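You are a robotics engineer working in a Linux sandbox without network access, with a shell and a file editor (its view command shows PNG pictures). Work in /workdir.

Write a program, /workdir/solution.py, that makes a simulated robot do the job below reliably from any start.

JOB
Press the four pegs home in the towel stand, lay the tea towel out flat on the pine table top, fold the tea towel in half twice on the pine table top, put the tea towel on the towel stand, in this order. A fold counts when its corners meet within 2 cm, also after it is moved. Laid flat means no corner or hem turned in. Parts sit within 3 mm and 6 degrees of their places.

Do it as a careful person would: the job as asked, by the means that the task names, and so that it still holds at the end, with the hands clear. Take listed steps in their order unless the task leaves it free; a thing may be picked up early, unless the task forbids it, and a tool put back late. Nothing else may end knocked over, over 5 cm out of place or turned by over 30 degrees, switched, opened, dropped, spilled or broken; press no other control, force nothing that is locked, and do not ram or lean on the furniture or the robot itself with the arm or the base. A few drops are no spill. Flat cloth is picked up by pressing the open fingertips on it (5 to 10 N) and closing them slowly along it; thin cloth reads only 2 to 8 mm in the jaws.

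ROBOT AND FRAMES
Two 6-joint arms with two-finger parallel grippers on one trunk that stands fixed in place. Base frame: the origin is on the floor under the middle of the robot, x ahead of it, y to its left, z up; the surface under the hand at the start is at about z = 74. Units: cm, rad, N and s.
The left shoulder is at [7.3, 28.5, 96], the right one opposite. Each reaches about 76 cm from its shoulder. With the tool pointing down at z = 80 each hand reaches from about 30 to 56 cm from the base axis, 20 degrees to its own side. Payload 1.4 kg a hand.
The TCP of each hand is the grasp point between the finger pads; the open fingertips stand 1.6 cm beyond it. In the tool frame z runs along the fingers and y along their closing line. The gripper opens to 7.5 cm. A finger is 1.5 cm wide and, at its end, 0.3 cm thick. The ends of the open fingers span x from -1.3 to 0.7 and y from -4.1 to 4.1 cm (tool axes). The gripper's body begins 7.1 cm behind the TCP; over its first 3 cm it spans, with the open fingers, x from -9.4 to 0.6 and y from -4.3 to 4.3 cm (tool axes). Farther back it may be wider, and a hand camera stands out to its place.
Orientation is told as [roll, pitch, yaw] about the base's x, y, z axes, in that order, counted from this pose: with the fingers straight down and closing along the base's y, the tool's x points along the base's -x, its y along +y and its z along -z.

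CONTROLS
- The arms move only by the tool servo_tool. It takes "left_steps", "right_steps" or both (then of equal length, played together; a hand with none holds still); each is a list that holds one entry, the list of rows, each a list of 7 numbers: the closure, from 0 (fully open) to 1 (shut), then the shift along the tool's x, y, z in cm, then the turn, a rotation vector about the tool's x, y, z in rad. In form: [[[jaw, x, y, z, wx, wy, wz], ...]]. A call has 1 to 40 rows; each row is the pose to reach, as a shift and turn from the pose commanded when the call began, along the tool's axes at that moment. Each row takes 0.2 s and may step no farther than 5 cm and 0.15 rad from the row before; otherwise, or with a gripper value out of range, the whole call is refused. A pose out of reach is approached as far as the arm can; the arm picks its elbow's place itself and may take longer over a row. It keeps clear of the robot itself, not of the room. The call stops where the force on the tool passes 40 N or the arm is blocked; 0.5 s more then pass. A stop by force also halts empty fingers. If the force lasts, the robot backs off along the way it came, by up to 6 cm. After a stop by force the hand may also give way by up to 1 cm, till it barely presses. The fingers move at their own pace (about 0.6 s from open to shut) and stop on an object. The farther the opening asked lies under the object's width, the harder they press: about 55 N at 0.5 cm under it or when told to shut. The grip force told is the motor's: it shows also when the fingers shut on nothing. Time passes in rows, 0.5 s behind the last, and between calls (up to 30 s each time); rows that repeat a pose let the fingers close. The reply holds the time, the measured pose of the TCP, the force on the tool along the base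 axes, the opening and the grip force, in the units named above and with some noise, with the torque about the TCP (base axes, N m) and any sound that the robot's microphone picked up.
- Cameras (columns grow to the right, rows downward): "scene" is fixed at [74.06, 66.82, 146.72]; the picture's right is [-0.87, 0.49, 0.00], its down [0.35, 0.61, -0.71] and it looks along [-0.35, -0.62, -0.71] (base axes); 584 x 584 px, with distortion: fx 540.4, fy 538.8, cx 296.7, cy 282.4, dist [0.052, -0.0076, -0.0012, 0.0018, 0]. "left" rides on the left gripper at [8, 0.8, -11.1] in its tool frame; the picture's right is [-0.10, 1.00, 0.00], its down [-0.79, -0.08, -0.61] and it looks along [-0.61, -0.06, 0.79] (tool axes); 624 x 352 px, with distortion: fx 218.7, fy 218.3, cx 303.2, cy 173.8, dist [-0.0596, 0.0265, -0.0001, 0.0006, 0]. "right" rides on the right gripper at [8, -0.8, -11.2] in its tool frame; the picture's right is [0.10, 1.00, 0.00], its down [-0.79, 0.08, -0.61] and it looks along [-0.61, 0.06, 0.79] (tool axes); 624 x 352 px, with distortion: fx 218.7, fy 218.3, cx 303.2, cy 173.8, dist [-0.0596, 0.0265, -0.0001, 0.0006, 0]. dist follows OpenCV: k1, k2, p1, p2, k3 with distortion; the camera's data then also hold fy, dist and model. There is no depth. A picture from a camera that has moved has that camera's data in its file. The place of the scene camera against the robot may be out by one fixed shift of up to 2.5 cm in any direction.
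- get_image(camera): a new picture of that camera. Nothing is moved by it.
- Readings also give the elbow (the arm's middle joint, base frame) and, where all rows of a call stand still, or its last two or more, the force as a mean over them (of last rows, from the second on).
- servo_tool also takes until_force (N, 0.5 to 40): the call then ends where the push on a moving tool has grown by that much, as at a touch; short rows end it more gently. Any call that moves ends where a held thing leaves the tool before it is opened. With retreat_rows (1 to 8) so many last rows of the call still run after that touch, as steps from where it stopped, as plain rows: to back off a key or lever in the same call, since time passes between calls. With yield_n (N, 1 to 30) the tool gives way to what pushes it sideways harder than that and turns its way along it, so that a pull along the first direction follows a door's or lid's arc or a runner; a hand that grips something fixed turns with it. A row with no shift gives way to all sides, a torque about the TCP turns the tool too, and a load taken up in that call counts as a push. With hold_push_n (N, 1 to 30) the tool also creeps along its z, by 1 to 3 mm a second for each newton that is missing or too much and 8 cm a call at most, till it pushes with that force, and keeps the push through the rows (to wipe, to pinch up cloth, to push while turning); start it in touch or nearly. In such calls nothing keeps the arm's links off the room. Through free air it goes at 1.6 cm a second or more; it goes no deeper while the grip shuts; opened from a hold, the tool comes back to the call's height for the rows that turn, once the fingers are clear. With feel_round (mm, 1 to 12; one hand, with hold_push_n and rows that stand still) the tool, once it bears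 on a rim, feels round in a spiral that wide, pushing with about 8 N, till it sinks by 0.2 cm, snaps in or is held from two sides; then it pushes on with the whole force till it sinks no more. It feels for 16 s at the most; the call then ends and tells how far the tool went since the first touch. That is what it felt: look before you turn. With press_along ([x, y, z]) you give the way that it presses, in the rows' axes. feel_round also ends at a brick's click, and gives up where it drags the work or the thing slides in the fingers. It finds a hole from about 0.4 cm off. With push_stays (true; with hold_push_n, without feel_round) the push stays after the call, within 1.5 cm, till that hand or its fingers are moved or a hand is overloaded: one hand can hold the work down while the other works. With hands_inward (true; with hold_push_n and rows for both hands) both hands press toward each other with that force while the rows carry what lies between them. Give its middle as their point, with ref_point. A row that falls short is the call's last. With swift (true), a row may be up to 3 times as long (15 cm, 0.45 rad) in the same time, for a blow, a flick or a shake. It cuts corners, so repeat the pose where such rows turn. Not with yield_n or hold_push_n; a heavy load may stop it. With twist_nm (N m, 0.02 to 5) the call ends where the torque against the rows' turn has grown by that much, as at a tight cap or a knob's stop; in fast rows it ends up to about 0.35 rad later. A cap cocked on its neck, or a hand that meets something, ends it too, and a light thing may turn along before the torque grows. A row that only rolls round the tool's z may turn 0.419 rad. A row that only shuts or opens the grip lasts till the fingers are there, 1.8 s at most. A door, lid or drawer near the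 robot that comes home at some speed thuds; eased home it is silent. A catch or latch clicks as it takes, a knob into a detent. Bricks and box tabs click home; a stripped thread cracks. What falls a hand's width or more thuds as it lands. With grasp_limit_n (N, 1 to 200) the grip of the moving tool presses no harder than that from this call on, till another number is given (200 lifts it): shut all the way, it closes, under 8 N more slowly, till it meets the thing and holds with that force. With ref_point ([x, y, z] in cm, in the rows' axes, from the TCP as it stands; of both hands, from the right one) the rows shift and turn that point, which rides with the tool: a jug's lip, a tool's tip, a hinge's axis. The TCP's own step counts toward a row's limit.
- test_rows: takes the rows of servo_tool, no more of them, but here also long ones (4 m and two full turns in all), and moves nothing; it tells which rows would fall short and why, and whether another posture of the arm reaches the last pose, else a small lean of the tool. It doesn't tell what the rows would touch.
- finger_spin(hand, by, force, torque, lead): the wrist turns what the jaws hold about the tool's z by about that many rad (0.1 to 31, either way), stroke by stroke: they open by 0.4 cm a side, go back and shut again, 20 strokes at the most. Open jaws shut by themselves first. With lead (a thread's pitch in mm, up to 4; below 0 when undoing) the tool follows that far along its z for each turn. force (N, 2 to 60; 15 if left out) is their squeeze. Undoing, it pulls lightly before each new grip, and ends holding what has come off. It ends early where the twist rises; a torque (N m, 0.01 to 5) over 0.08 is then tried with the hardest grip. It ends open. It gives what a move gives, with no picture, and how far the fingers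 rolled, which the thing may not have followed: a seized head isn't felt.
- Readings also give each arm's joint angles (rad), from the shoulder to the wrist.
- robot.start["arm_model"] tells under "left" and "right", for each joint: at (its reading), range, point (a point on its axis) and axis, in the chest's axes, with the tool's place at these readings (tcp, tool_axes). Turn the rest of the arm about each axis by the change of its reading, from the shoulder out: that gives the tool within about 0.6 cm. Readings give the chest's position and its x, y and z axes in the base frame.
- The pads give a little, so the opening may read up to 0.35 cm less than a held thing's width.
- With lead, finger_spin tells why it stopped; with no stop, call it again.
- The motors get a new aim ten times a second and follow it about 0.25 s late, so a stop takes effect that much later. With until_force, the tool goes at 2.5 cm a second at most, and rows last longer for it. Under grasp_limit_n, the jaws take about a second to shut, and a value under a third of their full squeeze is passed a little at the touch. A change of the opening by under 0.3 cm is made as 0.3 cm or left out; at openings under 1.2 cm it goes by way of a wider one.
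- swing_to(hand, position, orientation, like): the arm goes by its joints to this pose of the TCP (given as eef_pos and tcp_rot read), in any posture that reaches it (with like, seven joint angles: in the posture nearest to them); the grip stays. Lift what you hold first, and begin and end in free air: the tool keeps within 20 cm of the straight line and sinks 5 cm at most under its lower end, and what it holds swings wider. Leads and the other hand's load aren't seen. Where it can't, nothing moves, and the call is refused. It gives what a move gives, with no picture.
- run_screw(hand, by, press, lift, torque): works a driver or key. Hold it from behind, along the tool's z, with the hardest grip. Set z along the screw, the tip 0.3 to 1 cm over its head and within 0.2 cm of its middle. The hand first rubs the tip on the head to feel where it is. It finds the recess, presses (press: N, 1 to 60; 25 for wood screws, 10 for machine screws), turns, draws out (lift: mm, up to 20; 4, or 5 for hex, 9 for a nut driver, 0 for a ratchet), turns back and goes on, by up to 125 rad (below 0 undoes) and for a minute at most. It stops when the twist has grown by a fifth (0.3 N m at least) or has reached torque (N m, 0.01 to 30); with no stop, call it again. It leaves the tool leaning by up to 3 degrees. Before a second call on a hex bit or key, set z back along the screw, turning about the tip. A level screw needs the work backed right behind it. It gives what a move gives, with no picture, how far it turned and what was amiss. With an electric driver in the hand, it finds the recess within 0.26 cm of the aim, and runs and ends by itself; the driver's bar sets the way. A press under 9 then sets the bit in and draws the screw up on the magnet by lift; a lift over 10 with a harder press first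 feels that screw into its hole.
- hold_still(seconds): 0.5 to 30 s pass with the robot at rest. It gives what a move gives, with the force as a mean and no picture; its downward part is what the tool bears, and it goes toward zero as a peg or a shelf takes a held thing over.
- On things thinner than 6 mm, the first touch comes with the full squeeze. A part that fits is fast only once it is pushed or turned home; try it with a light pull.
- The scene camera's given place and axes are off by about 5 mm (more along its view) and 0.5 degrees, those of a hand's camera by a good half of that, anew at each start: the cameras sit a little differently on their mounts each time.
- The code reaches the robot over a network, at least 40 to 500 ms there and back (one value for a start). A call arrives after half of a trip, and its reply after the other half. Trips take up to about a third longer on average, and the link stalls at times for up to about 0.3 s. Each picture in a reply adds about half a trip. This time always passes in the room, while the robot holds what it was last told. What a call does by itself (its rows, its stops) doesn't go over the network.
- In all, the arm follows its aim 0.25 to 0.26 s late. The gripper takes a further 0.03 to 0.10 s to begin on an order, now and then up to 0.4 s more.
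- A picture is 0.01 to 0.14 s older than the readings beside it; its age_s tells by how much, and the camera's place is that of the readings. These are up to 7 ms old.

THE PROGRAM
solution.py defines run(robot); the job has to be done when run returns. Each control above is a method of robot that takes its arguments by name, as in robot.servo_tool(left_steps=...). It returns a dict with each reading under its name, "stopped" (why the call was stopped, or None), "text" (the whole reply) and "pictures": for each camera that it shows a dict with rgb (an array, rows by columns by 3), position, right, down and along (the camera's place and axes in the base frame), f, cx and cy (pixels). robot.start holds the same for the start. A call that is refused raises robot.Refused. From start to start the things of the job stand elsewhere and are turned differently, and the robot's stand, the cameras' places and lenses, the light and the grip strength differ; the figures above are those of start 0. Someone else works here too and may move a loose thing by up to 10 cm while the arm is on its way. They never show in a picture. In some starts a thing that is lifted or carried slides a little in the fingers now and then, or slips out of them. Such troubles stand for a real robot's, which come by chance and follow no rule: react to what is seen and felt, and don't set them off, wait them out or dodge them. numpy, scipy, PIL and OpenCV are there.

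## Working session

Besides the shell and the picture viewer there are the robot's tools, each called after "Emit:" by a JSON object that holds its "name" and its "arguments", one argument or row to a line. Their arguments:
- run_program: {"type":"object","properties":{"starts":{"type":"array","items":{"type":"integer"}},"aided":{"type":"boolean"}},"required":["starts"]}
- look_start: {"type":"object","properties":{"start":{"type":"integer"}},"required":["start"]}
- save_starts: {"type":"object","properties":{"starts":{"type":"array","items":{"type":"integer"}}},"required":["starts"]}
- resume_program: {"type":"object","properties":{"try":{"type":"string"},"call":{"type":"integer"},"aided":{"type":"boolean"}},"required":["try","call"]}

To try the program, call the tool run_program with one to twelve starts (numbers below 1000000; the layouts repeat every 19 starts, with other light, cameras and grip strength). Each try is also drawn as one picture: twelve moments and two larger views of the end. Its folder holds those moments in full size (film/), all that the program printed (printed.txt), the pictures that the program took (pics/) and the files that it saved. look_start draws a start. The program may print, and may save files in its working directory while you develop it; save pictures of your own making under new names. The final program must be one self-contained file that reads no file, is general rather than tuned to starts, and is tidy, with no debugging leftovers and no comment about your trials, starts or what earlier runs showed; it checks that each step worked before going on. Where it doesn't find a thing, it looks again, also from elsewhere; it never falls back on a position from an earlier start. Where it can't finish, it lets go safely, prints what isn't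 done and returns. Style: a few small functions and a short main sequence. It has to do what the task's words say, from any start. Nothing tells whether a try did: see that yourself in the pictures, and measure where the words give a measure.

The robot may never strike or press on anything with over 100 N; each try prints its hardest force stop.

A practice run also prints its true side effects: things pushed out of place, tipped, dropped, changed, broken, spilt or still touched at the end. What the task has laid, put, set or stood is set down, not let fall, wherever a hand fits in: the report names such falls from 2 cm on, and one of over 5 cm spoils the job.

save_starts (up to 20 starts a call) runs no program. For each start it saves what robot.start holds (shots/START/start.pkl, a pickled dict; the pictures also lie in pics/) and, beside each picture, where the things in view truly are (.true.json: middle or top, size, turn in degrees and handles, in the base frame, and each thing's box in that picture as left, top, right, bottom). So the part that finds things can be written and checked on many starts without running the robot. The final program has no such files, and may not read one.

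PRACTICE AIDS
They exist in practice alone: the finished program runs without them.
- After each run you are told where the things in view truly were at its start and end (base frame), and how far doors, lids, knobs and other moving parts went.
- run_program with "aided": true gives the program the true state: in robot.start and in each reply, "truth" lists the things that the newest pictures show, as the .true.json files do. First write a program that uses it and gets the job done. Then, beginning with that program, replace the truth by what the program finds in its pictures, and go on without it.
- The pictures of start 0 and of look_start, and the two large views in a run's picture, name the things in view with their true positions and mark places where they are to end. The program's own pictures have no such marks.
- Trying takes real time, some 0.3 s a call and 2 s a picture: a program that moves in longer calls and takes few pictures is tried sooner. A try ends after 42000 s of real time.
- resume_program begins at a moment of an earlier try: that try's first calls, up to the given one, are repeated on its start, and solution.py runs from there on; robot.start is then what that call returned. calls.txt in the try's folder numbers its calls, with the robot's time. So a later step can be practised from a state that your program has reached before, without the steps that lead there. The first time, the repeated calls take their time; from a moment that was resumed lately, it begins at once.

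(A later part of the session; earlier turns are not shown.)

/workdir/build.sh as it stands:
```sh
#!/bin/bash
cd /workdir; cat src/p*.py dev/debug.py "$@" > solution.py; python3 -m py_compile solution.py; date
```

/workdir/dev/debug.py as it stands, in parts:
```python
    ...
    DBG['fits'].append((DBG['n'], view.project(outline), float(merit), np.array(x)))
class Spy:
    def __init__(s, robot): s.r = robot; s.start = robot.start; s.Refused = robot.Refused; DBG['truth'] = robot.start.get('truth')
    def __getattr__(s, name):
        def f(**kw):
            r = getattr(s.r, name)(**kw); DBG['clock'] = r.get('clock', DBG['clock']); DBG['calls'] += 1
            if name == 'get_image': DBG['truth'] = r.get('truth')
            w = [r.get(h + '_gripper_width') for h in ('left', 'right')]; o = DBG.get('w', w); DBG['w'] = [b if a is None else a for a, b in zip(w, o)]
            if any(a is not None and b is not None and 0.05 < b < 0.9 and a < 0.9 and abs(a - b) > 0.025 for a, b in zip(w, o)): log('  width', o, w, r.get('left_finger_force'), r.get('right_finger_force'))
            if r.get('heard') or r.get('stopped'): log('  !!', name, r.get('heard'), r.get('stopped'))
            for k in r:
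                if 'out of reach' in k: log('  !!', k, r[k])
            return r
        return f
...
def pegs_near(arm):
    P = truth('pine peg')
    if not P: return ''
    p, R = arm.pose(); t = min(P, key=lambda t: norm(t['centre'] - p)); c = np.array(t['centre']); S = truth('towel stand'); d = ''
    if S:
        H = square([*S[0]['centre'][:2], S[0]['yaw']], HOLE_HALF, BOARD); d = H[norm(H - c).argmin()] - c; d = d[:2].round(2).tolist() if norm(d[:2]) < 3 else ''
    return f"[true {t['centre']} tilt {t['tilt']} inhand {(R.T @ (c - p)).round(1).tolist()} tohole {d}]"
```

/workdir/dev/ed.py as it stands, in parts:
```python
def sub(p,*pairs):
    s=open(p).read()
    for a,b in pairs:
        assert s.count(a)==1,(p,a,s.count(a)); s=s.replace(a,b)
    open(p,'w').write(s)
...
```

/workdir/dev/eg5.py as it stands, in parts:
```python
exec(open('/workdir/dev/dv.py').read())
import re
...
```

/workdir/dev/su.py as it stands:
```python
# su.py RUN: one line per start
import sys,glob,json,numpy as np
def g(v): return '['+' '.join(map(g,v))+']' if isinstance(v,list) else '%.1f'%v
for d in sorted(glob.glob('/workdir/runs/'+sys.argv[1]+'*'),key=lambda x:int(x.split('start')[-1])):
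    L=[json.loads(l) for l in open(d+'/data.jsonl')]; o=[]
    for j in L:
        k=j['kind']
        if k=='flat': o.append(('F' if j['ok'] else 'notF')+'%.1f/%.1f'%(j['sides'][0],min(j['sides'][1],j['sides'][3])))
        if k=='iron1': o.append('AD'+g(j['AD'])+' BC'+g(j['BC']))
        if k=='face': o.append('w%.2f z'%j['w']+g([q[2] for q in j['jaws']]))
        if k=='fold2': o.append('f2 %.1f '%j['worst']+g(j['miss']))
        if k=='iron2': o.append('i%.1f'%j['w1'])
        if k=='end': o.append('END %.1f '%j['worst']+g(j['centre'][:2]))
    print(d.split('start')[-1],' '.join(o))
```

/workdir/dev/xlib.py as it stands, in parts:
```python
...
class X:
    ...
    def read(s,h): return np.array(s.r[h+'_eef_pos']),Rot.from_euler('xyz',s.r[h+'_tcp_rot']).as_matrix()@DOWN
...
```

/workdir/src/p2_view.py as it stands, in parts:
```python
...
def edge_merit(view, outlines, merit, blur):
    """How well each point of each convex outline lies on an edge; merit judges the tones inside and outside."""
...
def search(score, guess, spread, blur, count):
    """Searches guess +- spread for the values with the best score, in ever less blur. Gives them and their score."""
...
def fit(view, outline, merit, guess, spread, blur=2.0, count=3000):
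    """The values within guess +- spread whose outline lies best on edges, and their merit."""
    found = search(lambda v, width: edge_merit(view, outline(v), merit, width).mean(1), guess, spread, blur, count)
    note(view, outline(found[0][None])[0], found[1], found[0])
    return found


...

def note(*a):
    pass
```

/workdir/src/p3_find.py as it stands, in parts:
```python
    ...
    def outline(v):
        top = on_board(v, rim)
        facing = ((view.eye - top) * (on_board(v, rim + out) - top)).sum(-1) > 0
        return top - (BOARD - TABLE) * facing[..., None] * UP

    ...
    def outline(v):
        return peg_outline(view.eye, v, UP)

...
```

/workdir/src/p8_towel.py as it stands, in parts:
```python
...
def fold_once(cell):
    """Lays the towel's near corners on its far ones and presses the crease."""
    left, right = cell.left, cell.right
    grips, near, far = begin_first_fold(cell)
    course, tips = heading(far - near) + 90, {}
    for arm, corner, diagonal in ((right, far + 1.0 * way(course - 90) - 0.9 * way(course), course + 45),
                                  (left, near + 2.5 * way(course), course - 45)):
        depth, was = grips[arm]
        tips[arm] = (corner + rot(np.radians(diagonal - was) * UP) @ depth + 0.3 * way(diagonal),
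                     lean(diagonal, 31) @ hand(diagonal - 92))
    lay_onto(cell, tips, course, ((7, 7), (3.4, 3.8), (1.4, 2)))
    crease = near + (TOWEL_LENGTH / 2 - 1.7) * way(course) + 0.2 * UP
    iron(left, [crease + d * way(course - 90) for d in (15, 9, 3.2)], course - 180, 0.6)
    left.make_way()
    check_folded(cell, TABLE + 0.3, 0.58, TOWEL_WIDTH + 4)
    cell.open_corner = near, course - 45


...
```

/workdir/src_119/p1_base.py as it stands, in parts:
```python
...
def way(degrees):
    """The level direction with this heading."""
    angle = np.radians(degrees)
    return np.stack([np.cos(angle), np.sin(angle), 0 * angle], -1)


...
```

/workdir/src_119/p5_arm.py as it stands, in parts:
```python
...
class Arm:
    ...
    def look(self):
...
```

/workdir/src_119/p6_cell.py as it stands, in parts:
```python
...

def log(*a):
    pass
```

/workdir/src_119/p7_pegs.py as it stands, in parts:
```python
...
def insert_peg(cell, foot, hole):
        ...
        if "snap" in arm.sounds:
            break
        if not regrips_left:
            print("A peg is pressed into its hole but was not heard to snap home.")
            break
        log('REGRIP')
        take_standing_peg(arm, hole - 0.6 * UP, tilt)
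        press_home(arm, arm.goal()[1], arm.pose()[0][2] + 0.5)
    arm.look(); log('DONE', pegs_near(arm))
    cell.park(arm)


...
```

Emit:
{"name": "run_program", "arguments": {
  "starts": [156,157,158,159,160,161,162,163,164,165,166,167],
  "aided": true
}}

```text
start 156: the program ran to its end; ended at 1035 s after 618 calls; force stops 0; side effects: none; picture: runs/120_start156/film.png
truly, at the start (base frame, cm): towel stand middle [52.1, 24.2, 74.8], turned -116.0 degrees; pine peg middle [36.4, -20.9, 77.4], turned -86.0 degrees; pine peg middle [36.8, -26.1, 77.4], turned -86.0 degrees; pine peg middle [37.2, -31.3, 77.4], turned -86.0 degrees; pine peg middle [37.5, -36.5, 77.4], turned -86.0 degrees; tea towel middle [58.4, -30.1, 75.2], its own corners [[44.1, -16.2, 74.1], [46.0, -40.5, 74.1], [71.2, -42.8, 74.1], [70.9, -19.5, 74.1]], 48% lying open; pine table top top [69.5, 40.0, 74.0], turned -90.0 degrees; towel stand top [52.1, 24.2, 75.7], turned -116.0 degrees; peg tray middle [37.0, -28.7, 74.6], turned -86.0 degrees
truly, at the end (base frame, cm): towel stand middle [52.1, 24.2, 74.8], turned -116.0 degrees; pine peg middle [68.5, 29.8, 77.5], turned -17.0 degrees; pine peg middle [46.5, 40.5, 77.5], turned 0.0 degrees; pine peg middle [35.8, 18.6, 77.5], turned -24.0 degrees; pine peg middle [57.7, 7.8, 77.5], turned -10.0 degrees; tea towel middle [52.4, 23.4, 76.4], its own corners [[41.1, 25.4, 76.2], [41.4, 26.8, 75.8], [40.9, 26.5, 76.0], [41.1, 26.3, 76.1]], 26% lying open; pine table top top [69.5, 40.0, 74.0], turned -90.0 degrees; towel stand top [52.1, 24.2, 75.7], turned -116.0 degrees; peg tray middle [37.0, -28.7, 74.6], turned -86.0 degrees
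real s 2096

start 157: the program ran to its end; ended at 893 s after 698 calls; force stops 0; side effects: none; picture: runs/120_start157/film.png
truly, at the start (base frame, cm): towel stand middle [49.5, 34.2, 74.8], turned -69.0 degrees; pine peg middle [38.3, -23.5, 77.4], turned -93.0 degrees; pine peg middle [38.0, -28.7, 77.4], turned -93.0 degrees; pine peg middle [37.7, -33.9, 77.4], turned -93.0 degrees; pine peg middle [37.4, -39.1, 77.4], turned -93.0 degrees; tea towel middle [58.4, -30.1, 75.2], its own corners [[44.1, -16.2, 74.1], [46.0, -40.5, 74.1], [71.2, -42.8, 74.1], [70.9, -19.5, 74.1]], 48% lying open; pine table top top [69.5, 40.0, 74.0], turned -90.0 degrees; towel stand top [49.5, 34.2, 75.7], turned -69.0 degrees; peg tray middle [37.8, -31.3, 74.6], turned -93.0 degrees
truly, at the end (base frame, cm): towel stand middle [48.9, 34.3, 74.8], turned -69.0 degrees; pine peg middle [33.1, 41.4, 77.5], turned 5.0 degrees; pine peg middle [56.0, 50.0, 77.5], turned 8.0 degrees; pine peg middle [64.7, 27.2, 77.5], turned -5.0 degrees; pine peg middle [41.8, 18.6, 77.5], turned -6.0 degrees; tea towel middle [49.7, 35.8, 76.3], its own corners [[38.8, 29.4, 76.1], [39.6, 30.5, 75.8], [38.7, 30.2, 75.9], [38.6, 30.1, 76.1]], 26% lying open; pine table top top [69.5, 40.0, 74.0], turned -90.0 degrees; towel stand top [48.9, 34.3, 75.7], turned -69.0 degrees; peg tray middle [37.8, -31.3, 74.6], turned -93.0 degrees
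real s 1850

start 158: the program ran to its end; ended at 835 s after 621 calls; force stops 0; side effects: none; picture: runs/120_start158/film.png
truly, at the start (base frame, cm): towel stand middle [50.0, 33.9, 74.8], turned -97.0 degrees; pine peg middle [35.8, -19.5, 77.4], turned -89.0 degrees; pine peg middle [35.9, -24.7, 77.4], turned -89.0 degrees; pine peg middle [36.0, -29.9, 77.4], turned -89.0 degrees; pine peg middle [36.0, -35.1, 77.4], turned -89.0 degrees; tea towel middle [58.4, -30.1, 75.2], its own corners [[44.1, -16.2, 74.1], [46.0, -40.5, 74.1], [71.2, -42.8, 74.1], [70.9, -19.5, 74.1]], 48% lying open; pine table top top [69.5, 40.0, 74.0], turned -90.0 degrees; towel stand top [50.0, 33.9, 75.7], turned -97.0 degrees; peg tray middle [35.9, -27.3, 74.6], turned -89.0 degrees
truly, at the end (base frame, cm): towel stand middle [49.9, 33.8, 74.8], turned -97.0 degrees; pine peg middle [60.6, 20.3, 77.6], turned -31.0 degrees; pine peg middle [63.4, 44.5, 77.5], turned -6.0 degrees; pine peg middle [39.2, 47.4, 77.5], turned 19.0 degrees; pine peg middle [36.3, 23.2, 77.5], turned -5.0 degrees; tea towel middle [50.0, 32.6, 76.6], its own corners [[38.7, 31.5, 76.3], [38.4, 32.8, 75.8], [38.5, 32.7, 76.0], [39.0, 33.1, 76.2]], 23% lying open; pine table top top [69.5, 40.0, 74.0], turned -90.0 degrees; towel stand top [49.9, 33.8, 75.7], turned -97.0 degrees; peg tray middle [35.9, -27.3, 74.6], turned -89.0 degrees
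real s 1778

start 159: the program ran to its end; ended at 852 s after 631 calls; force stops 0; side effects: none; picture: runs/120_start159/film.png
truly, at the start (base frame, cm): towel stand middle [48.9, 41.0, 74.8], turned -74.0 degrees; pine peg middle [37.4, -23.5, 77.4], turned -94.0 degrees; pine peg middle [37.1, -28.7, 77.4], turned -94.0 degrees; pine peg middle [36.8, -33.9, 77.4], turned -94.0 degrees; pine peg middle [36.5, -39.1, 77.4], turned -94.0 degrees; tea towel middle [58.4, -30.1, 75.2], its own corners [[44.1, -16.2, 74.1], [46.0, -40.5, 74.1], [71.2, -42.8, 74.1], [70.9, -19.5, 74.1]], 48% lying open; pine table top top [69.5, 40.0, 74.0], turned -90.0 degrees; towel stand top [48.9, 41.0, 75.7], turned -74.0 degrees; peg tray middle [37.0, -31.3, 74.6], turned -94.0 degrees
truly, at the end (base frame, cm): towel stand middle [48.9, 41.0, 74.8], turned -74.0 degrees; pine peg middle [33.8, 49.3, 77.5], turned 14.0 degrees; pine peg middle [57.3, 56.1, 77.5], turned 13.0 degrees; pine peg middle [64.0, 32.7, 77.5], turned -1.0 degrees; pine peg middle [40.6, 25.9, 77.5], turned 0.0 degrees; tea towel middle [50.6, 40.3, 76.5], its own corners [[39.6, 37.0, 76.4], [39.4, 37.0, 75.8], [39.1, 36.8, 76.0], [39.5, 37.6, 76.1]], 25% lying open; pine table top top [69.5, 40.0, 74.0], turned -90.0 degrees; towel stand top [48.9, 41.0, 75.7], turned -74.0 degrees; peg tray middle [36.9, -31.3, 74.6], turned -94.0 degrees
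real s 1825

start 160: the program ran to its end; ended at 841 s after 625 calls; force stops 0; side effects: none; picture: runs/120_start160/film.png
truly, at the start (base frame, cm): towel stand middle [50.2, 30.3, 74.8], turned -72.0 degrees; pine peg middle [37.4, -20.1, 77.4], turned -91.0 degrees; pine peg middle [37.3, -25.3, 77.4], turned -91.0 degrees; pine peg middle [37.3, -30.5, 77.4], turned -91.0 degrees; pine peg middle [37.2, -35.7, 77.4], turned -91.0 degrees; tea towel middle [58.4, -30.1, 75.2], its own corners [[44.1, -16.2, 74.1], [46.0, -40.5, 74.1], [71.2, -42.8, 74.1], [70.9, -19.5, 74.1]], 48% lying open; pine table top top [69.5, 40.0, 74.0], turned -90.0 degrees; towel stand top [50.2, 30.3, 75.7], turned -72.0 degrees; peg tray middle [37.3, -27.9, 74.6], turned -91.0 degrees
truly, at the end (base frame, cm): towel stand middle [49.7, 30.2, 74.8], turned -73.0 degrees; pine peg middle [34.4, 38.3, 77.5], turned -9.0 degrees; pine peg middle [57.8, 45.5, 77.5], turned 1.0 degrees; pine peg middle [65.0, 22.2, 77.5], turned -16.0 degrees; pine peg middle [41.7, 15.0, 77.5], turned -19.0 degrees; tea towel middle [50.6, 31.1, 76.3], its own corners [[39.6, 25.5, 76.3], [39.3, 25.6, 75.8], [39.4, 26.0, 76.0], [39.6, 26.7, 76.1]], 27% lying open; pine table top top [69.5, 40.0, 74.0], turned -90.0 degrees; towel stand top [49.7, 30.2, 75.7], turned -73.0 degrees; peg tray middle [37.3, -27.9, 74.6], turned -91.0 degrees
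real s 1812

start 161: the program ran to its end; ended at 874 s after 616 calls; force stops 0; side effects: none; picture: runs/120_start161/film.png
truly, at the start (base frame, cm): towel stand middle [50.0, 35.6, 74.8], turned -95.0 degrees; pine peg middle [37.8, -24.1, 77.4], turned -89.0 degrees; pine peg middle [37.9, -29.3, 77.4], turned -89.0 degrees; pine peg middle [38.0, -34.5, 77.4], turned -89.0 degrees; pine peg middle [38.1, -39.7, 77.4], turned -89.0 degrees; tea towel middle [58.4, -30.1, 75.2], its own corners [[44.1, -16.2, 74.1], [46.0, -40.5, 74.1], [71.2, -42.8, 74.1], [70.9, -19.5, 74.1]], 48% lying open; pine table top top [69.5, 40.0, 74.0], turned -90.0 degrees; towel stand top [50.0, 35.6, 75.7], turned -95.0 degrees; peg tray middle [37.9, -31.9, 74.6], turned -89.0 degrees
truly, at the end (base frame, cm): towel stand middle [49.9, 35.5, 74.8], turned -95.0 degrees; pine peg middle [38.9, 48.8, 77.5], turned 15.0 degrees; pine peg middle [63.2, 46.5, 77.5], turned 4.0 degrees; pine peg middle [60.9, 22.2, 77.5], turned 0.0 degrees; pine peg middle [36.6, 24.5, 77.5], turned 1.0 degrees; tea towel middle [49.9, 35.6, 76.5], its own corners [[38.2, 33.8, 76.0], [38.2, 34.7, 75.8], [38.2, 34.9, 75.9], [39.0, 36.0, 76.2]], 25% lying open; pine table top top [69.5, 40.0, 74.0], turned -90.0 degrees; towel stand top [49.9, 35.5, 75.7], turned -95.0 degrees; peg tray middle [37.9, -31.9, 74.6], turned -89.0 degrees
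real s 1811

start 162: the program ran to its end; ended at 792 s after 611 calls; force stops 0; side effects: none; picture: runs/120_start162/film.png
truly, at the start (base frame, cm): towel stand middle [51.4, 29.5, 74.8], turned -75.0 degrees; pine peg middle [36.8, -19.6, 77.4], turned -87.0 degrees; pine peg middle [37.1, -24.8, 77.4], turned -87.0 degrees; pine peg middle [37.3, -30.0, 77.4], turned -87.0 degrees; pine peg middle [37.6, -35.2, 77.4], turned -87.0 degrees; tea towel middle [58.4, -30.1, 75.2], its own corners [[44.1, -16.2, 74.1], [46.0, -40.5, 74.1], [71.2, -42.8, 74.1], [70.9, -19.5, 74.1]], 48% lying open; pine table top top [69.5, 40.0, 74.0], turned -90.0 degrees; towel stand top [51.4, 29.5, 75.7], turned -75.0 degrees; peg tray middle [37.2, -27.4, 74.6], turned -87.0 degrees
truly, at the end (base frame, cm): towel stand middle [50.9, 29.4, 74.8], turned -75.0 degrees; pine peg middle [65.9, 20.7, 77.5], turned -28.0 degrees; pine peg middle [36.0, 38.1, 77.5], turned -1.0 degrees; pine peg middle [59.6, 44.3, 77.5], turned 4.0 degrees; pine peg middle [42.2, 14.5, 77.5], turned -16.0 degrees; tea towel middle [52.1, 30.2, 76.4], its own corners [[41.1, 25.8, 76.3], [41.1, 26.2, 75.8], [40.7, 26.2, 76.0], [41.1, 26.0, 76.1]], 26% lying open; pine table top top [69.5, 40.0, 74.0], turned -90.0 degrees; towel stand top [50.9, 29.4, 75.7], turned -75.0 degrees; peg tray middle [37.2, -27.4, 74.6], turned -87.0 degrees
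real s 1743

start 163: the program ran to its end; ended at 944 s after 629 calls; force stops 0; side effects: none; picture: runs/120_start163/film.png
truly, at the start (base frame, cm): towel stand middle [51.5, 37.4, 74.8], turned -100.0 degrees; pine peg middle [36.8, -21.0, 77.4], turned -94.0 degrees; pine peg middle [36.4, -26.2, 77.4], turned -94.0 degrees; pine peg middle [36.1, -31.4, 77.4], turned -94.0 degrees; pine peg middle [35.8, -36.5, 77.4], turned -94.0 degrees; tea towel middle [58.4, -30.1, 75.2], its own corners [[44.1, -16.2, 74.1], [46.0, -40.5, 74.1], [71.2, -42.8, 74.1], [70.9, -19.5, 74.1]], 48% lying open; pine table top top [69.5, 40.0, 74.0], turned -90.0 degrees; towel stand top [51.5, 37.4, 75.7], turned -100.0 degrees; peg tray middle [36.3, -28.8, 74.6], turned -94.0 degrees
truly, at the end (base frame, cm): towel stand middle [51.5, 37.4, 74.8], turned -100.0 degrees; pine peg middle [61.3, 23.1, 77.5], turned -28.0 degrees; pine peg middle [65.7, 47.1, 77.5], turned -4.0 degrees; pine peg middle [41.7, 51.6, 77.5], turned 23.0 degrees; pine peg middle [37.3, 27.6, 77.5], turned 2.0 degrees; tea towel middle [52.2, 36.1, 76.4], its own corners [[41.1, 33.9, 76.3], [40.1, 34.1, 75.8], [40.1, 34.9, 75.9], [41.4, 34.2, 76.2]], 26% lying open; pine table top top [69.5, 40.0, 74.0], turned -90.0 degrees; towel stand top [51.5, 37.4, 75.7], turned -100.0 degrees; peg tray middle [36.3, -28.8, 74.6], turned -94.0 degrees
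real s 1977

start 164: the program ran to its end; ended at 854 s after 645 calls; force stops 0; side effects: none; picture: runs/120_start164/film.png
truly, at the start (base frame, cm): towel stand middle [51.6, 34.6, 74.8], turned -71.0 degrees; pine peg middle [36.3, -24.1, 77.4], turned -87.0 degrees; pine peg middle [36.5, -29.3, 77.4], turned -87.0 degrees; pine peg middle [36.7, -34.5, 77.4], turned -87.0 degrees; pine peg middle [37.0, -39.7, 77.4], turned -87.0 degrees; tea towel middle [58.4, -30.1, 75.2], its own corners [[44.1, -16.2, 74.1], [46.0, -40.5, 74.1], [71.2, -42.8, 74.1], [70.9, -19.5, 74.1]], 48% lying open; pine table top top [69.5, 40.0, 74.0], turned -90.0 degrees; towel stand top [51.6, 34.6, 75.7], turned -71.0 degrees; peg tray middle [36.6, -31.9, 74.6], turned -87.0 degrees
truly, at the end (base frame, cm): towel stand middle [51.5, 34.6, 74.8], turned -71.0 degrees; pine peg middle [36.0, 42.3, 77.5], turned 6.0 degrees; pine peg middle [59.1, 50.1, 77.5], turned 15.0 degrees; pine peg middle [67.0, 27.0, 77.5], turned 5.0 degrees; pine peg middle [43.9, 19.2, 77.5], turned -6.0 degrees; tea towel middle [52.1, 34.9, 76.6], its own corners [[41.7, 30.5, 76.2], [41.2, 30.9, 75.8], [41.2, 31.1, 75.9], [41.7, 32.2, 76.1]], 23% lying open; pine table top top [69.5, 40.0, 74.0], turned -90.0 degrees; towel stand top [51.5, 34.6, 75.7], turned -71.0 degrees; peg tray middle [36.6, -31.9, 74.6], turned -87.0 degrees
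real s 1806

start 165: the program ran to its end; ended at 847 s after 647 calls; force stops 0; side effects: none; picture: runs/120_start165/film.png
truly, at the start (base frame, cm): towel stand middle [51.1, 26.8, 74.8], turned -111.0 degrees; pine peg middle [37.1, -19.8, 77.4], turned -92.0 degrees; pine peg middle [36.9, -25.0, 77.4], turned -92.0 degrees; pine peg middle [36.7, -30.2, 77.4], turned -92.0 degrees; pine peg middle [36.5, -35.4, 77.4], turned -92.0 degrees; tea towel middle [58.4, -30.1, 75.2], its own corners [[44.1, -16.2, 74.1], [46.0, -40.5, 74.1], [71.2, -42.8, 74.1], [70.9, -19.5, 74.1]], 48% lying open; pine table top top [69.5, 40.0, 74.0], turned -90.0 degrees; towel stand top [51.1, 26.8, 75.7], turned -111.0 degrees; peg tray middle [36.8, -27.6, 74.6], turned -92.0 degrees
truly, at the end (base frame, cm): towel stand middle [50.4, 26.7, 74.8], turned -111.0 degrees; pine peg middle [66.2, 33.8, 77.5], turned -22.0 degrees; pine peg middle [43.3, 42.4, 77.5], turned 0.0 degrees; pine peg middle [34.6, 19.6, 77.5], turned -32.0 degrees; pine peg middle [57.5, 10.9, 77.5], turned -19.0 degrees; tea towel middle [51.5, 25.9, 76.1], its own corners [[39.3, 26.8, 76.3], [38.9, 27.9, 75.9], [39.1, 28.1, 76.0], [40.0, 27.9, 76.2]], 28% lying open; pine table top top [69.5, 40.0, 74.0], turned -90.0 degrees; towel stand top [50.4, 26.7, 75.7], turned -111.0 degrees; peg tray middle [36.8, -27.6, 74.6], turned -92.0 degrees
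real s 1867

start 166: the program ran to its end; ended at 825 s after 609 calls; force stops 0; side effects: none; picture: runs/120_start166/film.png
truly, at the start (base frame, cm): towel stand middle [52.2, 27.8, 74.8], turned -106.0 degrees; pine peg middle [36.8, -23.6, 77.4], turned -91.0 degrees; pine peg middle [36.7, -28.8, 77.4], turned -91.0 degrees; pine peg middle [36.6, -34.0, 77.4], turned -91.0 degrees; pine peg middle [36.5, -39.2, 77.4], turned -91.0 degrees; tea towel middle [58.4, -30.1, 75.2], its own corners [[44.1, -16.2, 74.1], [46.0, -40.5, 74.1], [71.2, -42.8, 74.1], [70.9, -19.5, 74.1]], 48% lying open; pine table top top [69.5, 40.0, 74.0], turned -90.0 degrees; towel stand top [52.2, 27.8, 75.7], turned -106.0 degrees; peg tray middle [36.6, -31.4, 74.6], turned -91.0 degrees
truly, at the end (base frame, cm): towel stand middle [52.1, 27.8, 74.8], turned -106.0 degrees; pine peg middle [67.2, 36.2, 77.5], turned -13.0 degrees; pine peg middle [43.7, 42.8, 77.6], turned 4.0 degrees; pine peg middle [60.5, 12.7, 77.5], turned -20.0 degrees; pine peg middle [37.1, 19.4, 77.5], turned -4.0 degrees; tea towel middle [54.3, 27.6, 76.4], its own corners [[42.3, 28.5, 76.3], [42.5, 29.1, 75.8], [41.7, 29.2, 76.0], [42.0, 28.7, 76.1]], 27% lying open; pine table top top [69.5, 40.0, 74.0], turned -90.0 degrees; towel stand top [52.1, 27.8, 75.7], turned -106.0 degrees; peg tray middle [36.6, -31.4, 74.6], turned -91.0 degrees
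real s 1758

start 167: the program ran to its end; ended at 928 s after 612 calls; force stops 0; side effects: none; picture: runs/120_start167/film.png
truly, at the start (base frame, cm): towel stand middle [51.7, 41.1, 74.8], turned -104.0 degrees; pine peg middle [36.8, -19.1, 77.4], turned -89.0 degrees; pine peg middle [36.9, -24.3, 77.4], turned -89.0 degrees; pine peg middle [36.9, -29.5, 77.4], turned -89.0 degrees; pine peg middle [37.0, -34.7, 77.4], turned -89.0 degrees; tea towel middle [58.4, -30.1, 75.2], its own corners [[44.1, -16.2, 74.1], [46.0, -40.5, 74.1], [71.2, -42.8, 74.1], [70.9, -19.5, 74.1]], 48% lying open; pine table top top [69.5, 40.0, 74.0], turned -90.0 degrees; towel stand top [51.7, 41.1, 75.7], turned -104.0 degrees; peg tray middle [36.9, -26.9, 74.6], turned -89.0 degrees
truly, at the end (base frame, cm): towel stand middle [51.6, 41.1, 74.8], turned -104.0 degrees; pine peg middle [42.8, 55.9, 77.5], turned 10.0 degrees; pine peg middle [66.4, 50.0, 77.5], turned 1.0 degrees; pine peg middle [60.5, 26.3, 77.5], turned -13.0 degrees; pine peg middle [36.8, 32.2, 77.5], turned 11.0 degrees; tea towel middle [52.4, 40.2, 76.5], its own corners [[40.7, 37.5, 76.3], [40.9, 37.9, 75.8], [40.4, 38.2, 76.0], [40.9, 37.8, 76.1]], 27% lying open; pine table top top [69.5, 40.0, 74.0], turned -90.0 degrees; towel stand top [51.6, 41.1, 75.7], turned -104.0 degrees; peg tray middle [36.9, -26.9, 74.6], turned -89.0 degrees
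real s 1870
```

```bash
cd /workdir; python3 dev/su.py 120; grep -H "RETRY\|GAVE\|REGRIP\|Traceback" runs/120_*/log.txt | cut -c1-150; cp -r src src_120
```

```text
156 w0.19 z[-2.5] w0.16 z[-1.8] F33.4/39.3 w0.18 z[-1.8] w0.18 z[-1.8] AD[0.0 -1.3 0.2] BC[0.8 -0.2 0.3] w0.26 z[-1.4 -2.0] f2 1.8 [[1.2 -0.7 0.4] [-0.1 0.4 -0.1] [0.1 -0.4 0.1] [0.3 -0.0 0.2]] i1.4 w0.43 z[-2.4 -1.9 -2.4 -2.5] i1.5 END 1.5 [-0.0 -0.8]
157 w0.17 z[-2.2] w0.19 z[-1.5] F33.5/39.2 w0.18 z[-1.4] w0.18 z[-1.6] AD[-0.2 -0.1 0.1] BC[0.1 0.6 0.4] w0.26 z[-2.6 -2.0] f2 1.2 [[0.1 -0.9 0.2] [0.3 0.3 -0.1] [-0.3 -0.3 0.1] [-0.1 -0.1 0.2]] i1.2 w0.41 z[-3.0 -1.0 -2.5 -2.7] i1.4 END 1.4 [0.2 1.4]
158 w0.19 z[-2.2] w0.17 z[-1.4] F32.9/39.3 w0.19 z[-1.7] w0.17 z[-2.0] AD[0.1 -1.1 0.2] BC[0.3 -0.3 0.3] w0.23 z[-1.1 -1.6] f2 1.8 [[1.3 -0.7 0.7] [-0.1 -0.0 -0.1] [0.1 0.0 0.1] [0.2 0.5 0.3]] i1.6 w0.42 z[-2.6 -2.3 -2.6 -2.5] i1.6 END 1.6 [0.1 -1.6]
159 w0.17 z[-2.0] w0.17 z[-1.7] F33.3/39.3 w0.17 z[-1.8] w0.19 z[-1.8] AD[0.0 -0.7 0.2] BC[1.3 -0.0 0.2] w0.26 z[-2.0 -2.2] f2 1.0 [[0.2 0.6 0.4] [0.1 0.2 -0.1] [-0.1 -0.2 0.1] [-0.2 0.8 0.2]] i0.9 w0.38 z[-1.9 -1.4 -2.2 -2.0] i0.9 END 0.9 [1.5 -1.1]
160 w0.17 z[-1.9] w0.17 z[-1.5] F33.3/39.3 w0.15 z[-1.7] w0.20 z[-1.6] AD[0.8 0.1 0.3] BC[-0.5 0.6 1.0] w0.25 z[-2.5 -2.2] f2 1.1 [[0.5 0.1 0.3] [0.0 -0.2 -0.1] [-0.0 0.2 0.1] [-0.0 0.8 0.2]] i1.1 w0.42 z[-2.9 -2.2 -2.4 -2.6] i1.2 END 1.2 [0.5 0.7]
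161 w0.15 z[-2.0] w0.17 z[-1.3] F33.1/39.1 w0.15 z[-1.5] w0.17 z[-1.6] AD[-1.1 -0.6 0.2] BC[0.8 -0.3 0.4] w0.25 z[-2.8 -2.2] f2 2.1 [[0.5 -0.5 0.3] [0.0 -0.1 -0.1] [-0.0 0.1 0.1] [-0.1 1.5 0.3]] i2.1 w0.40 z[-2.6 -1.9 -2.3 -1.9] i2.4 END 2.4 [-0.3 0.1]
162 w0.18 z[-2.4] w0.18 z[-1.2] F33.5/39.4 w0.20 z[-1.6] w0.18 z[-2.1] AD[0.4 -0.4 0.2] BC[0.6 0.4 0.4] w0.25 z[-2.2 -2.3] f2 1.1 [[0.7 -0.4 0.7] [0.1 0.2 -0.1] [-0.1 -0.2 0.1] [0.3 -0.2 0.2]] i1.0 w0.40 z[-2.5 -1.7 -2.4 -2.3] i0.6 END 0.6 [0.8 0.4]
163 w0.17 z[-2.1] w0.12 z[-1.0] F33.2/39.1 w0.17 z[-1.7] w0.19 z[-1.6] AD[0.3 0.1 0.2] BC[0.7 0.5 0.2] w0.26 z[-2.3 -1.6] f2 1.1 [[0.6 0.2 0.7] [0.3 -0.2 -0.1] [-0.3 0.2 0.1] [0.7 0.4 0.5]] i1.1 w0.41 z[-1.9 -1.7 -2.1 -1.4] i1.5 END 1.5 [0.8 -1.4]
164 w0.20 z[-1.7] w0.16 z[-1.6] F33.4/39.3 w0.16 z[-1.6] w0.16 z[-1.4] AD[0.1 0.0 0.2] BC[0.1 0.3 0.6] w0.23 z[-2.8 -2.4] f2 1.3 [[0.4 -0.6 0.3] [0.1 -0.1 -0.1] [-0.1 0.1 0.1] [0.0 0.7 0.2]] i1.3 w0.43 z[-2.8 -2.0 -2.3 -2.2] i1.7 END 1.7 [0.1 -0.0]
165 w0.17 z[-2.1] w0.17 z[-1.4] F33.1/39.2 w0.17 z[-1.9] w0.20 z[-2.1] AD[-0.4 -0.9 0.2] BC[0.1 -0.2 0.4] w0.26 z[-2.0 -1.9] f2 1.7 [[1.3 -0.6 0.6] [-0.2 -0.0 -0.1] [0.2 0.0 0.1] [0.8 0.6 0.2]] i1.5 w0.43 z[-2.6 -2.1 -2.6 -2.0] i1.4 END 1.4 [0.6 -0.9]
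166 w0.18 z[-1.8] w0.18 z[-1.3] F33.6/39.2 w0.15 z[-1.5] w0.18 z[-1.8] AD[1.0 -0.1 0.2] BC[1.2 0.3 0.5] w0.24 z[-2.7 -2.5] f2 1.0 [[0.4 -0.3 0.4] [0.3 0.4 -0.1] [-0.3 -0.4 0.1] [0.2 -0.3 0.2]] i1.0 w0.42 z[-2.0 -1.1 -2.2 -2.1] i1.0 END 1.0 [1.2 -0.2]
167 w0.16 z[-1.9] w0.16 z[-1.3] F33.6/39.7 w0.16 z[-1.4] w0.18 z[-1.8] AD[-0.2 -0.1 0.1] BC[0.8 0.5 0.6] w0.26 z[-2.4 -2.0] f2 0.8 [[0.5 -0.3 0.4] [0.3 -0.0 -0.1] [-0.3 0.0 0.1] [0.4 0.1 0.2]] i0.8 w0.44 z[-3.1 -2.1 -2.9 -2.7] i0.8 END 0.8 [0.6 -0.6]
runs/120_start157/log.txt: 326.0 c255 p66 RETRY the peg did not go into its hole
```

```bash
cd /workdir; python3 - <<'EOF'
exec(open('dev/ed.py').read())
sub('src/p8_towel.py',('far + 1.0 * way(course - 90) - 0.9 * way(course)','far + 0.9 * way(course - 90) - 0.9 * way(course)'),
('near + 2.5 * way(course)','near + 0.1 * way(course + 90) + 3.0 * way(course)'))
sub('src/p2_view.py',('''    found = search(lambda v, width: edge_merit(view, outline(v), merit, width).mean(1), guess, spread, blur, count)
    note(view, outline(found[0][None])[0], found[1], found[0])
    return found
''','''    return search(lambda v, width: edge_merit(view, outline(v), merit, width).mean(1), guess, spread, blur, count)
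'''),('''

def note(*a):
    pass
''',''))
sub('src/p6_cell.py',('''

def log(*a):
    pass
''',''))
sub('src/p7_pegs.py',("    arm.look(); log('DONE', pegs_near(arm))\n","    log('DONE', pegs_near(arm))\n"))
W='''_fit = fit
def fit(view, outline, *a, **k):
    r = _fit(view, outline, *a, **k); note(view, outline(r[0][None])[0], r[1], r[0]); return r
'''
open('dev/dv.py','a').write(W+'def log(*a): pass\n')
sub('dev/debug.py',('class Spy:',W+'class Spy:'))
EOF
cat > dev/final.py <<'EOF'
import glob,re,ast,py_compile
s=''.join(open(f).read() for f in sorted(glob.glob('/workdir/src/p*.py')))
s=''.join(l for l in s.splitlines(True) if not l.lstrip().startswith('log('))
open('/workdir/view/final.py','w').write(s); t=ast.parse(s)
for i,l in enumerate(s.splitlines(),1):
    if len(l)>120: print('long',i,len(l),l.strip()[:60])
names=[n.id for n in ast.walk(t) if isinstance(n,ast.Name) and isinstance(n.ctx,ast.Load)]+[n.attr for n in ast.walk(t) if isinstance(n,ast.Attribute) and isinstance(n.ctx,ast.Load)]
for n in ast.walk(t):
    if isinstance(n,ast.FunctionDef):
        if n.name not in names and n.name not in('run','__init__'): print('unused def',n.name)
        loads={m.id for m in ast.walk(n) if isinstance(m,ast.Name) and isinstance(m.ctx,ast.Load)}
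        st={m.id for m in ast.walk(n) if isinstance(m,ast.Name) and isinstance(m.ctx,ast.Store)}|{a.arg for a in n.args.args}|{m.name for m in ast.walk(n) if isinstance(m,ast.ExceptHandler) and m.name}
        if st-loads-{'_','self'}: print('unused in',n.name,st-loads-{'_','self'})
        if n.end_lineno-n.lineno>=24: print('big',n.name,n.end_lineno-n.lineno+1)
for n in t.body:
    if isinstance(n,ast.Assign):
        for m in ast.walk(n):
            if isinstance(m,ast.Name) and isinstance(m.ctx,ast.Store) and m.id not in names: print('unused const',m.id)
print(len(s.splitlines()),'lines',[w for w in ('log(','note(','truth','pegs_near','open(') if w in s])
EOF
python3 dev/final.py; python3 -c "import pyflakes" 2>&1 | tail -1; grep -n "adrift\|\.view\b\|\.pressed\|\.peg\b\|open_corner\|side_edge" src/p[5-9]*.py | grep " = " | cut -c1-140
```

```text
long 884 130 arm.move(carrying(arm, drop, hole + 2.5 * UP + 5 * unit(at(R
long 1045 121 turn, below = lean(inward, tilt) @ hand(inward + side), np.c
long 1386 122 arm.move(*(held(arm.tip(), min(diagonal, 15), *place) for pl
long 1413 123 together(*({arm: arm.placed(arm.tip() - middle + place, arm.
big find_miss 30
unused in press_home {'z'}
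big insert_peg 29
unused in press_pegs {'trouble'}
big grip_at_edge 25
big shake_out 26
unused in lay_flat {'trouble'}
unused in begin_first_fold {'trouble'}
big fold_again 39
1449 lines ['log(']
ModuleNotFoundError: No module named 'pyflakes'
src/p5_arm.py:16:        self.command, self.adrift, self.sounds = self.reading(), False, ""
src/p5_arm.py:132:                self.adrift = False
src/p5_arm.py:151:        self.view = view.corrected(self.error(point, turn, self.twist))
src/p5_arm.py:172:                arm.command, arm.adrift = arm.reading() if cut_short else arm.as_read(*path[:done][-1]), True
src/p7_pegs.py:43:    arm.peg = (turn.T @ (foot - point)) * [1, 0, 1], arm.outward(RELAY, tilt)[1]
src/p7_pegs.py:56:    drop, turn = arm.peg
src/p7_pegs.py:96:    arm.peg = (turn.T @ (foot - point)) * [1, 0, 1], upright
src/p7_pegs.py:181:    drop = turn.T @ (find_foot(arm.look(), held_foot(arm, arm.peg[0])) - point)
src/p8_towel.py:81:    arm.pressed = point, turn
src/p8_towel.py:88:        point, turn = arm.pressed = arm.pressed[0] + vector, arm.pressed[1]
src/p8_towel.py:147:        diagonal = corner_heading(arm.view, corner, diagonal) if single else diagonal
src/p8_towel.py:148:        seen = find_edge(arm.view, corner + (point - corner) @ way(normal) * way(normal), normal, 1.5, least=0.08)
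src/p8_towel.py:300:    goal = at([48, cell.side_edge[0][1] + 0.5], TABLE)
src/p8_towel.py:307:    grips = {right: grip_at_edge(right, cell.side_edge, goal, course + 45, 60, -90, 1)}
src/p8_towel.py:348:    cell.side_edge = survey(cell, lambda view: find_edge(view, [48, -45], 90, 8), -30,
src/p8_towel.py:425:    cell.open_corner = near, course - 45
src/p8_towel.py:430:    left, right, spot, (corner, diagonal) = cell.left, cell.right, cell.spot, cell.open_corner
src/p8_towel.py:467:    cell.open_corner = corner, course + 45
src/p8_towel.py:475:    arm, (corner, diagonal), stand = cell.left, cell.open_corner, cell.locate_stand()
```

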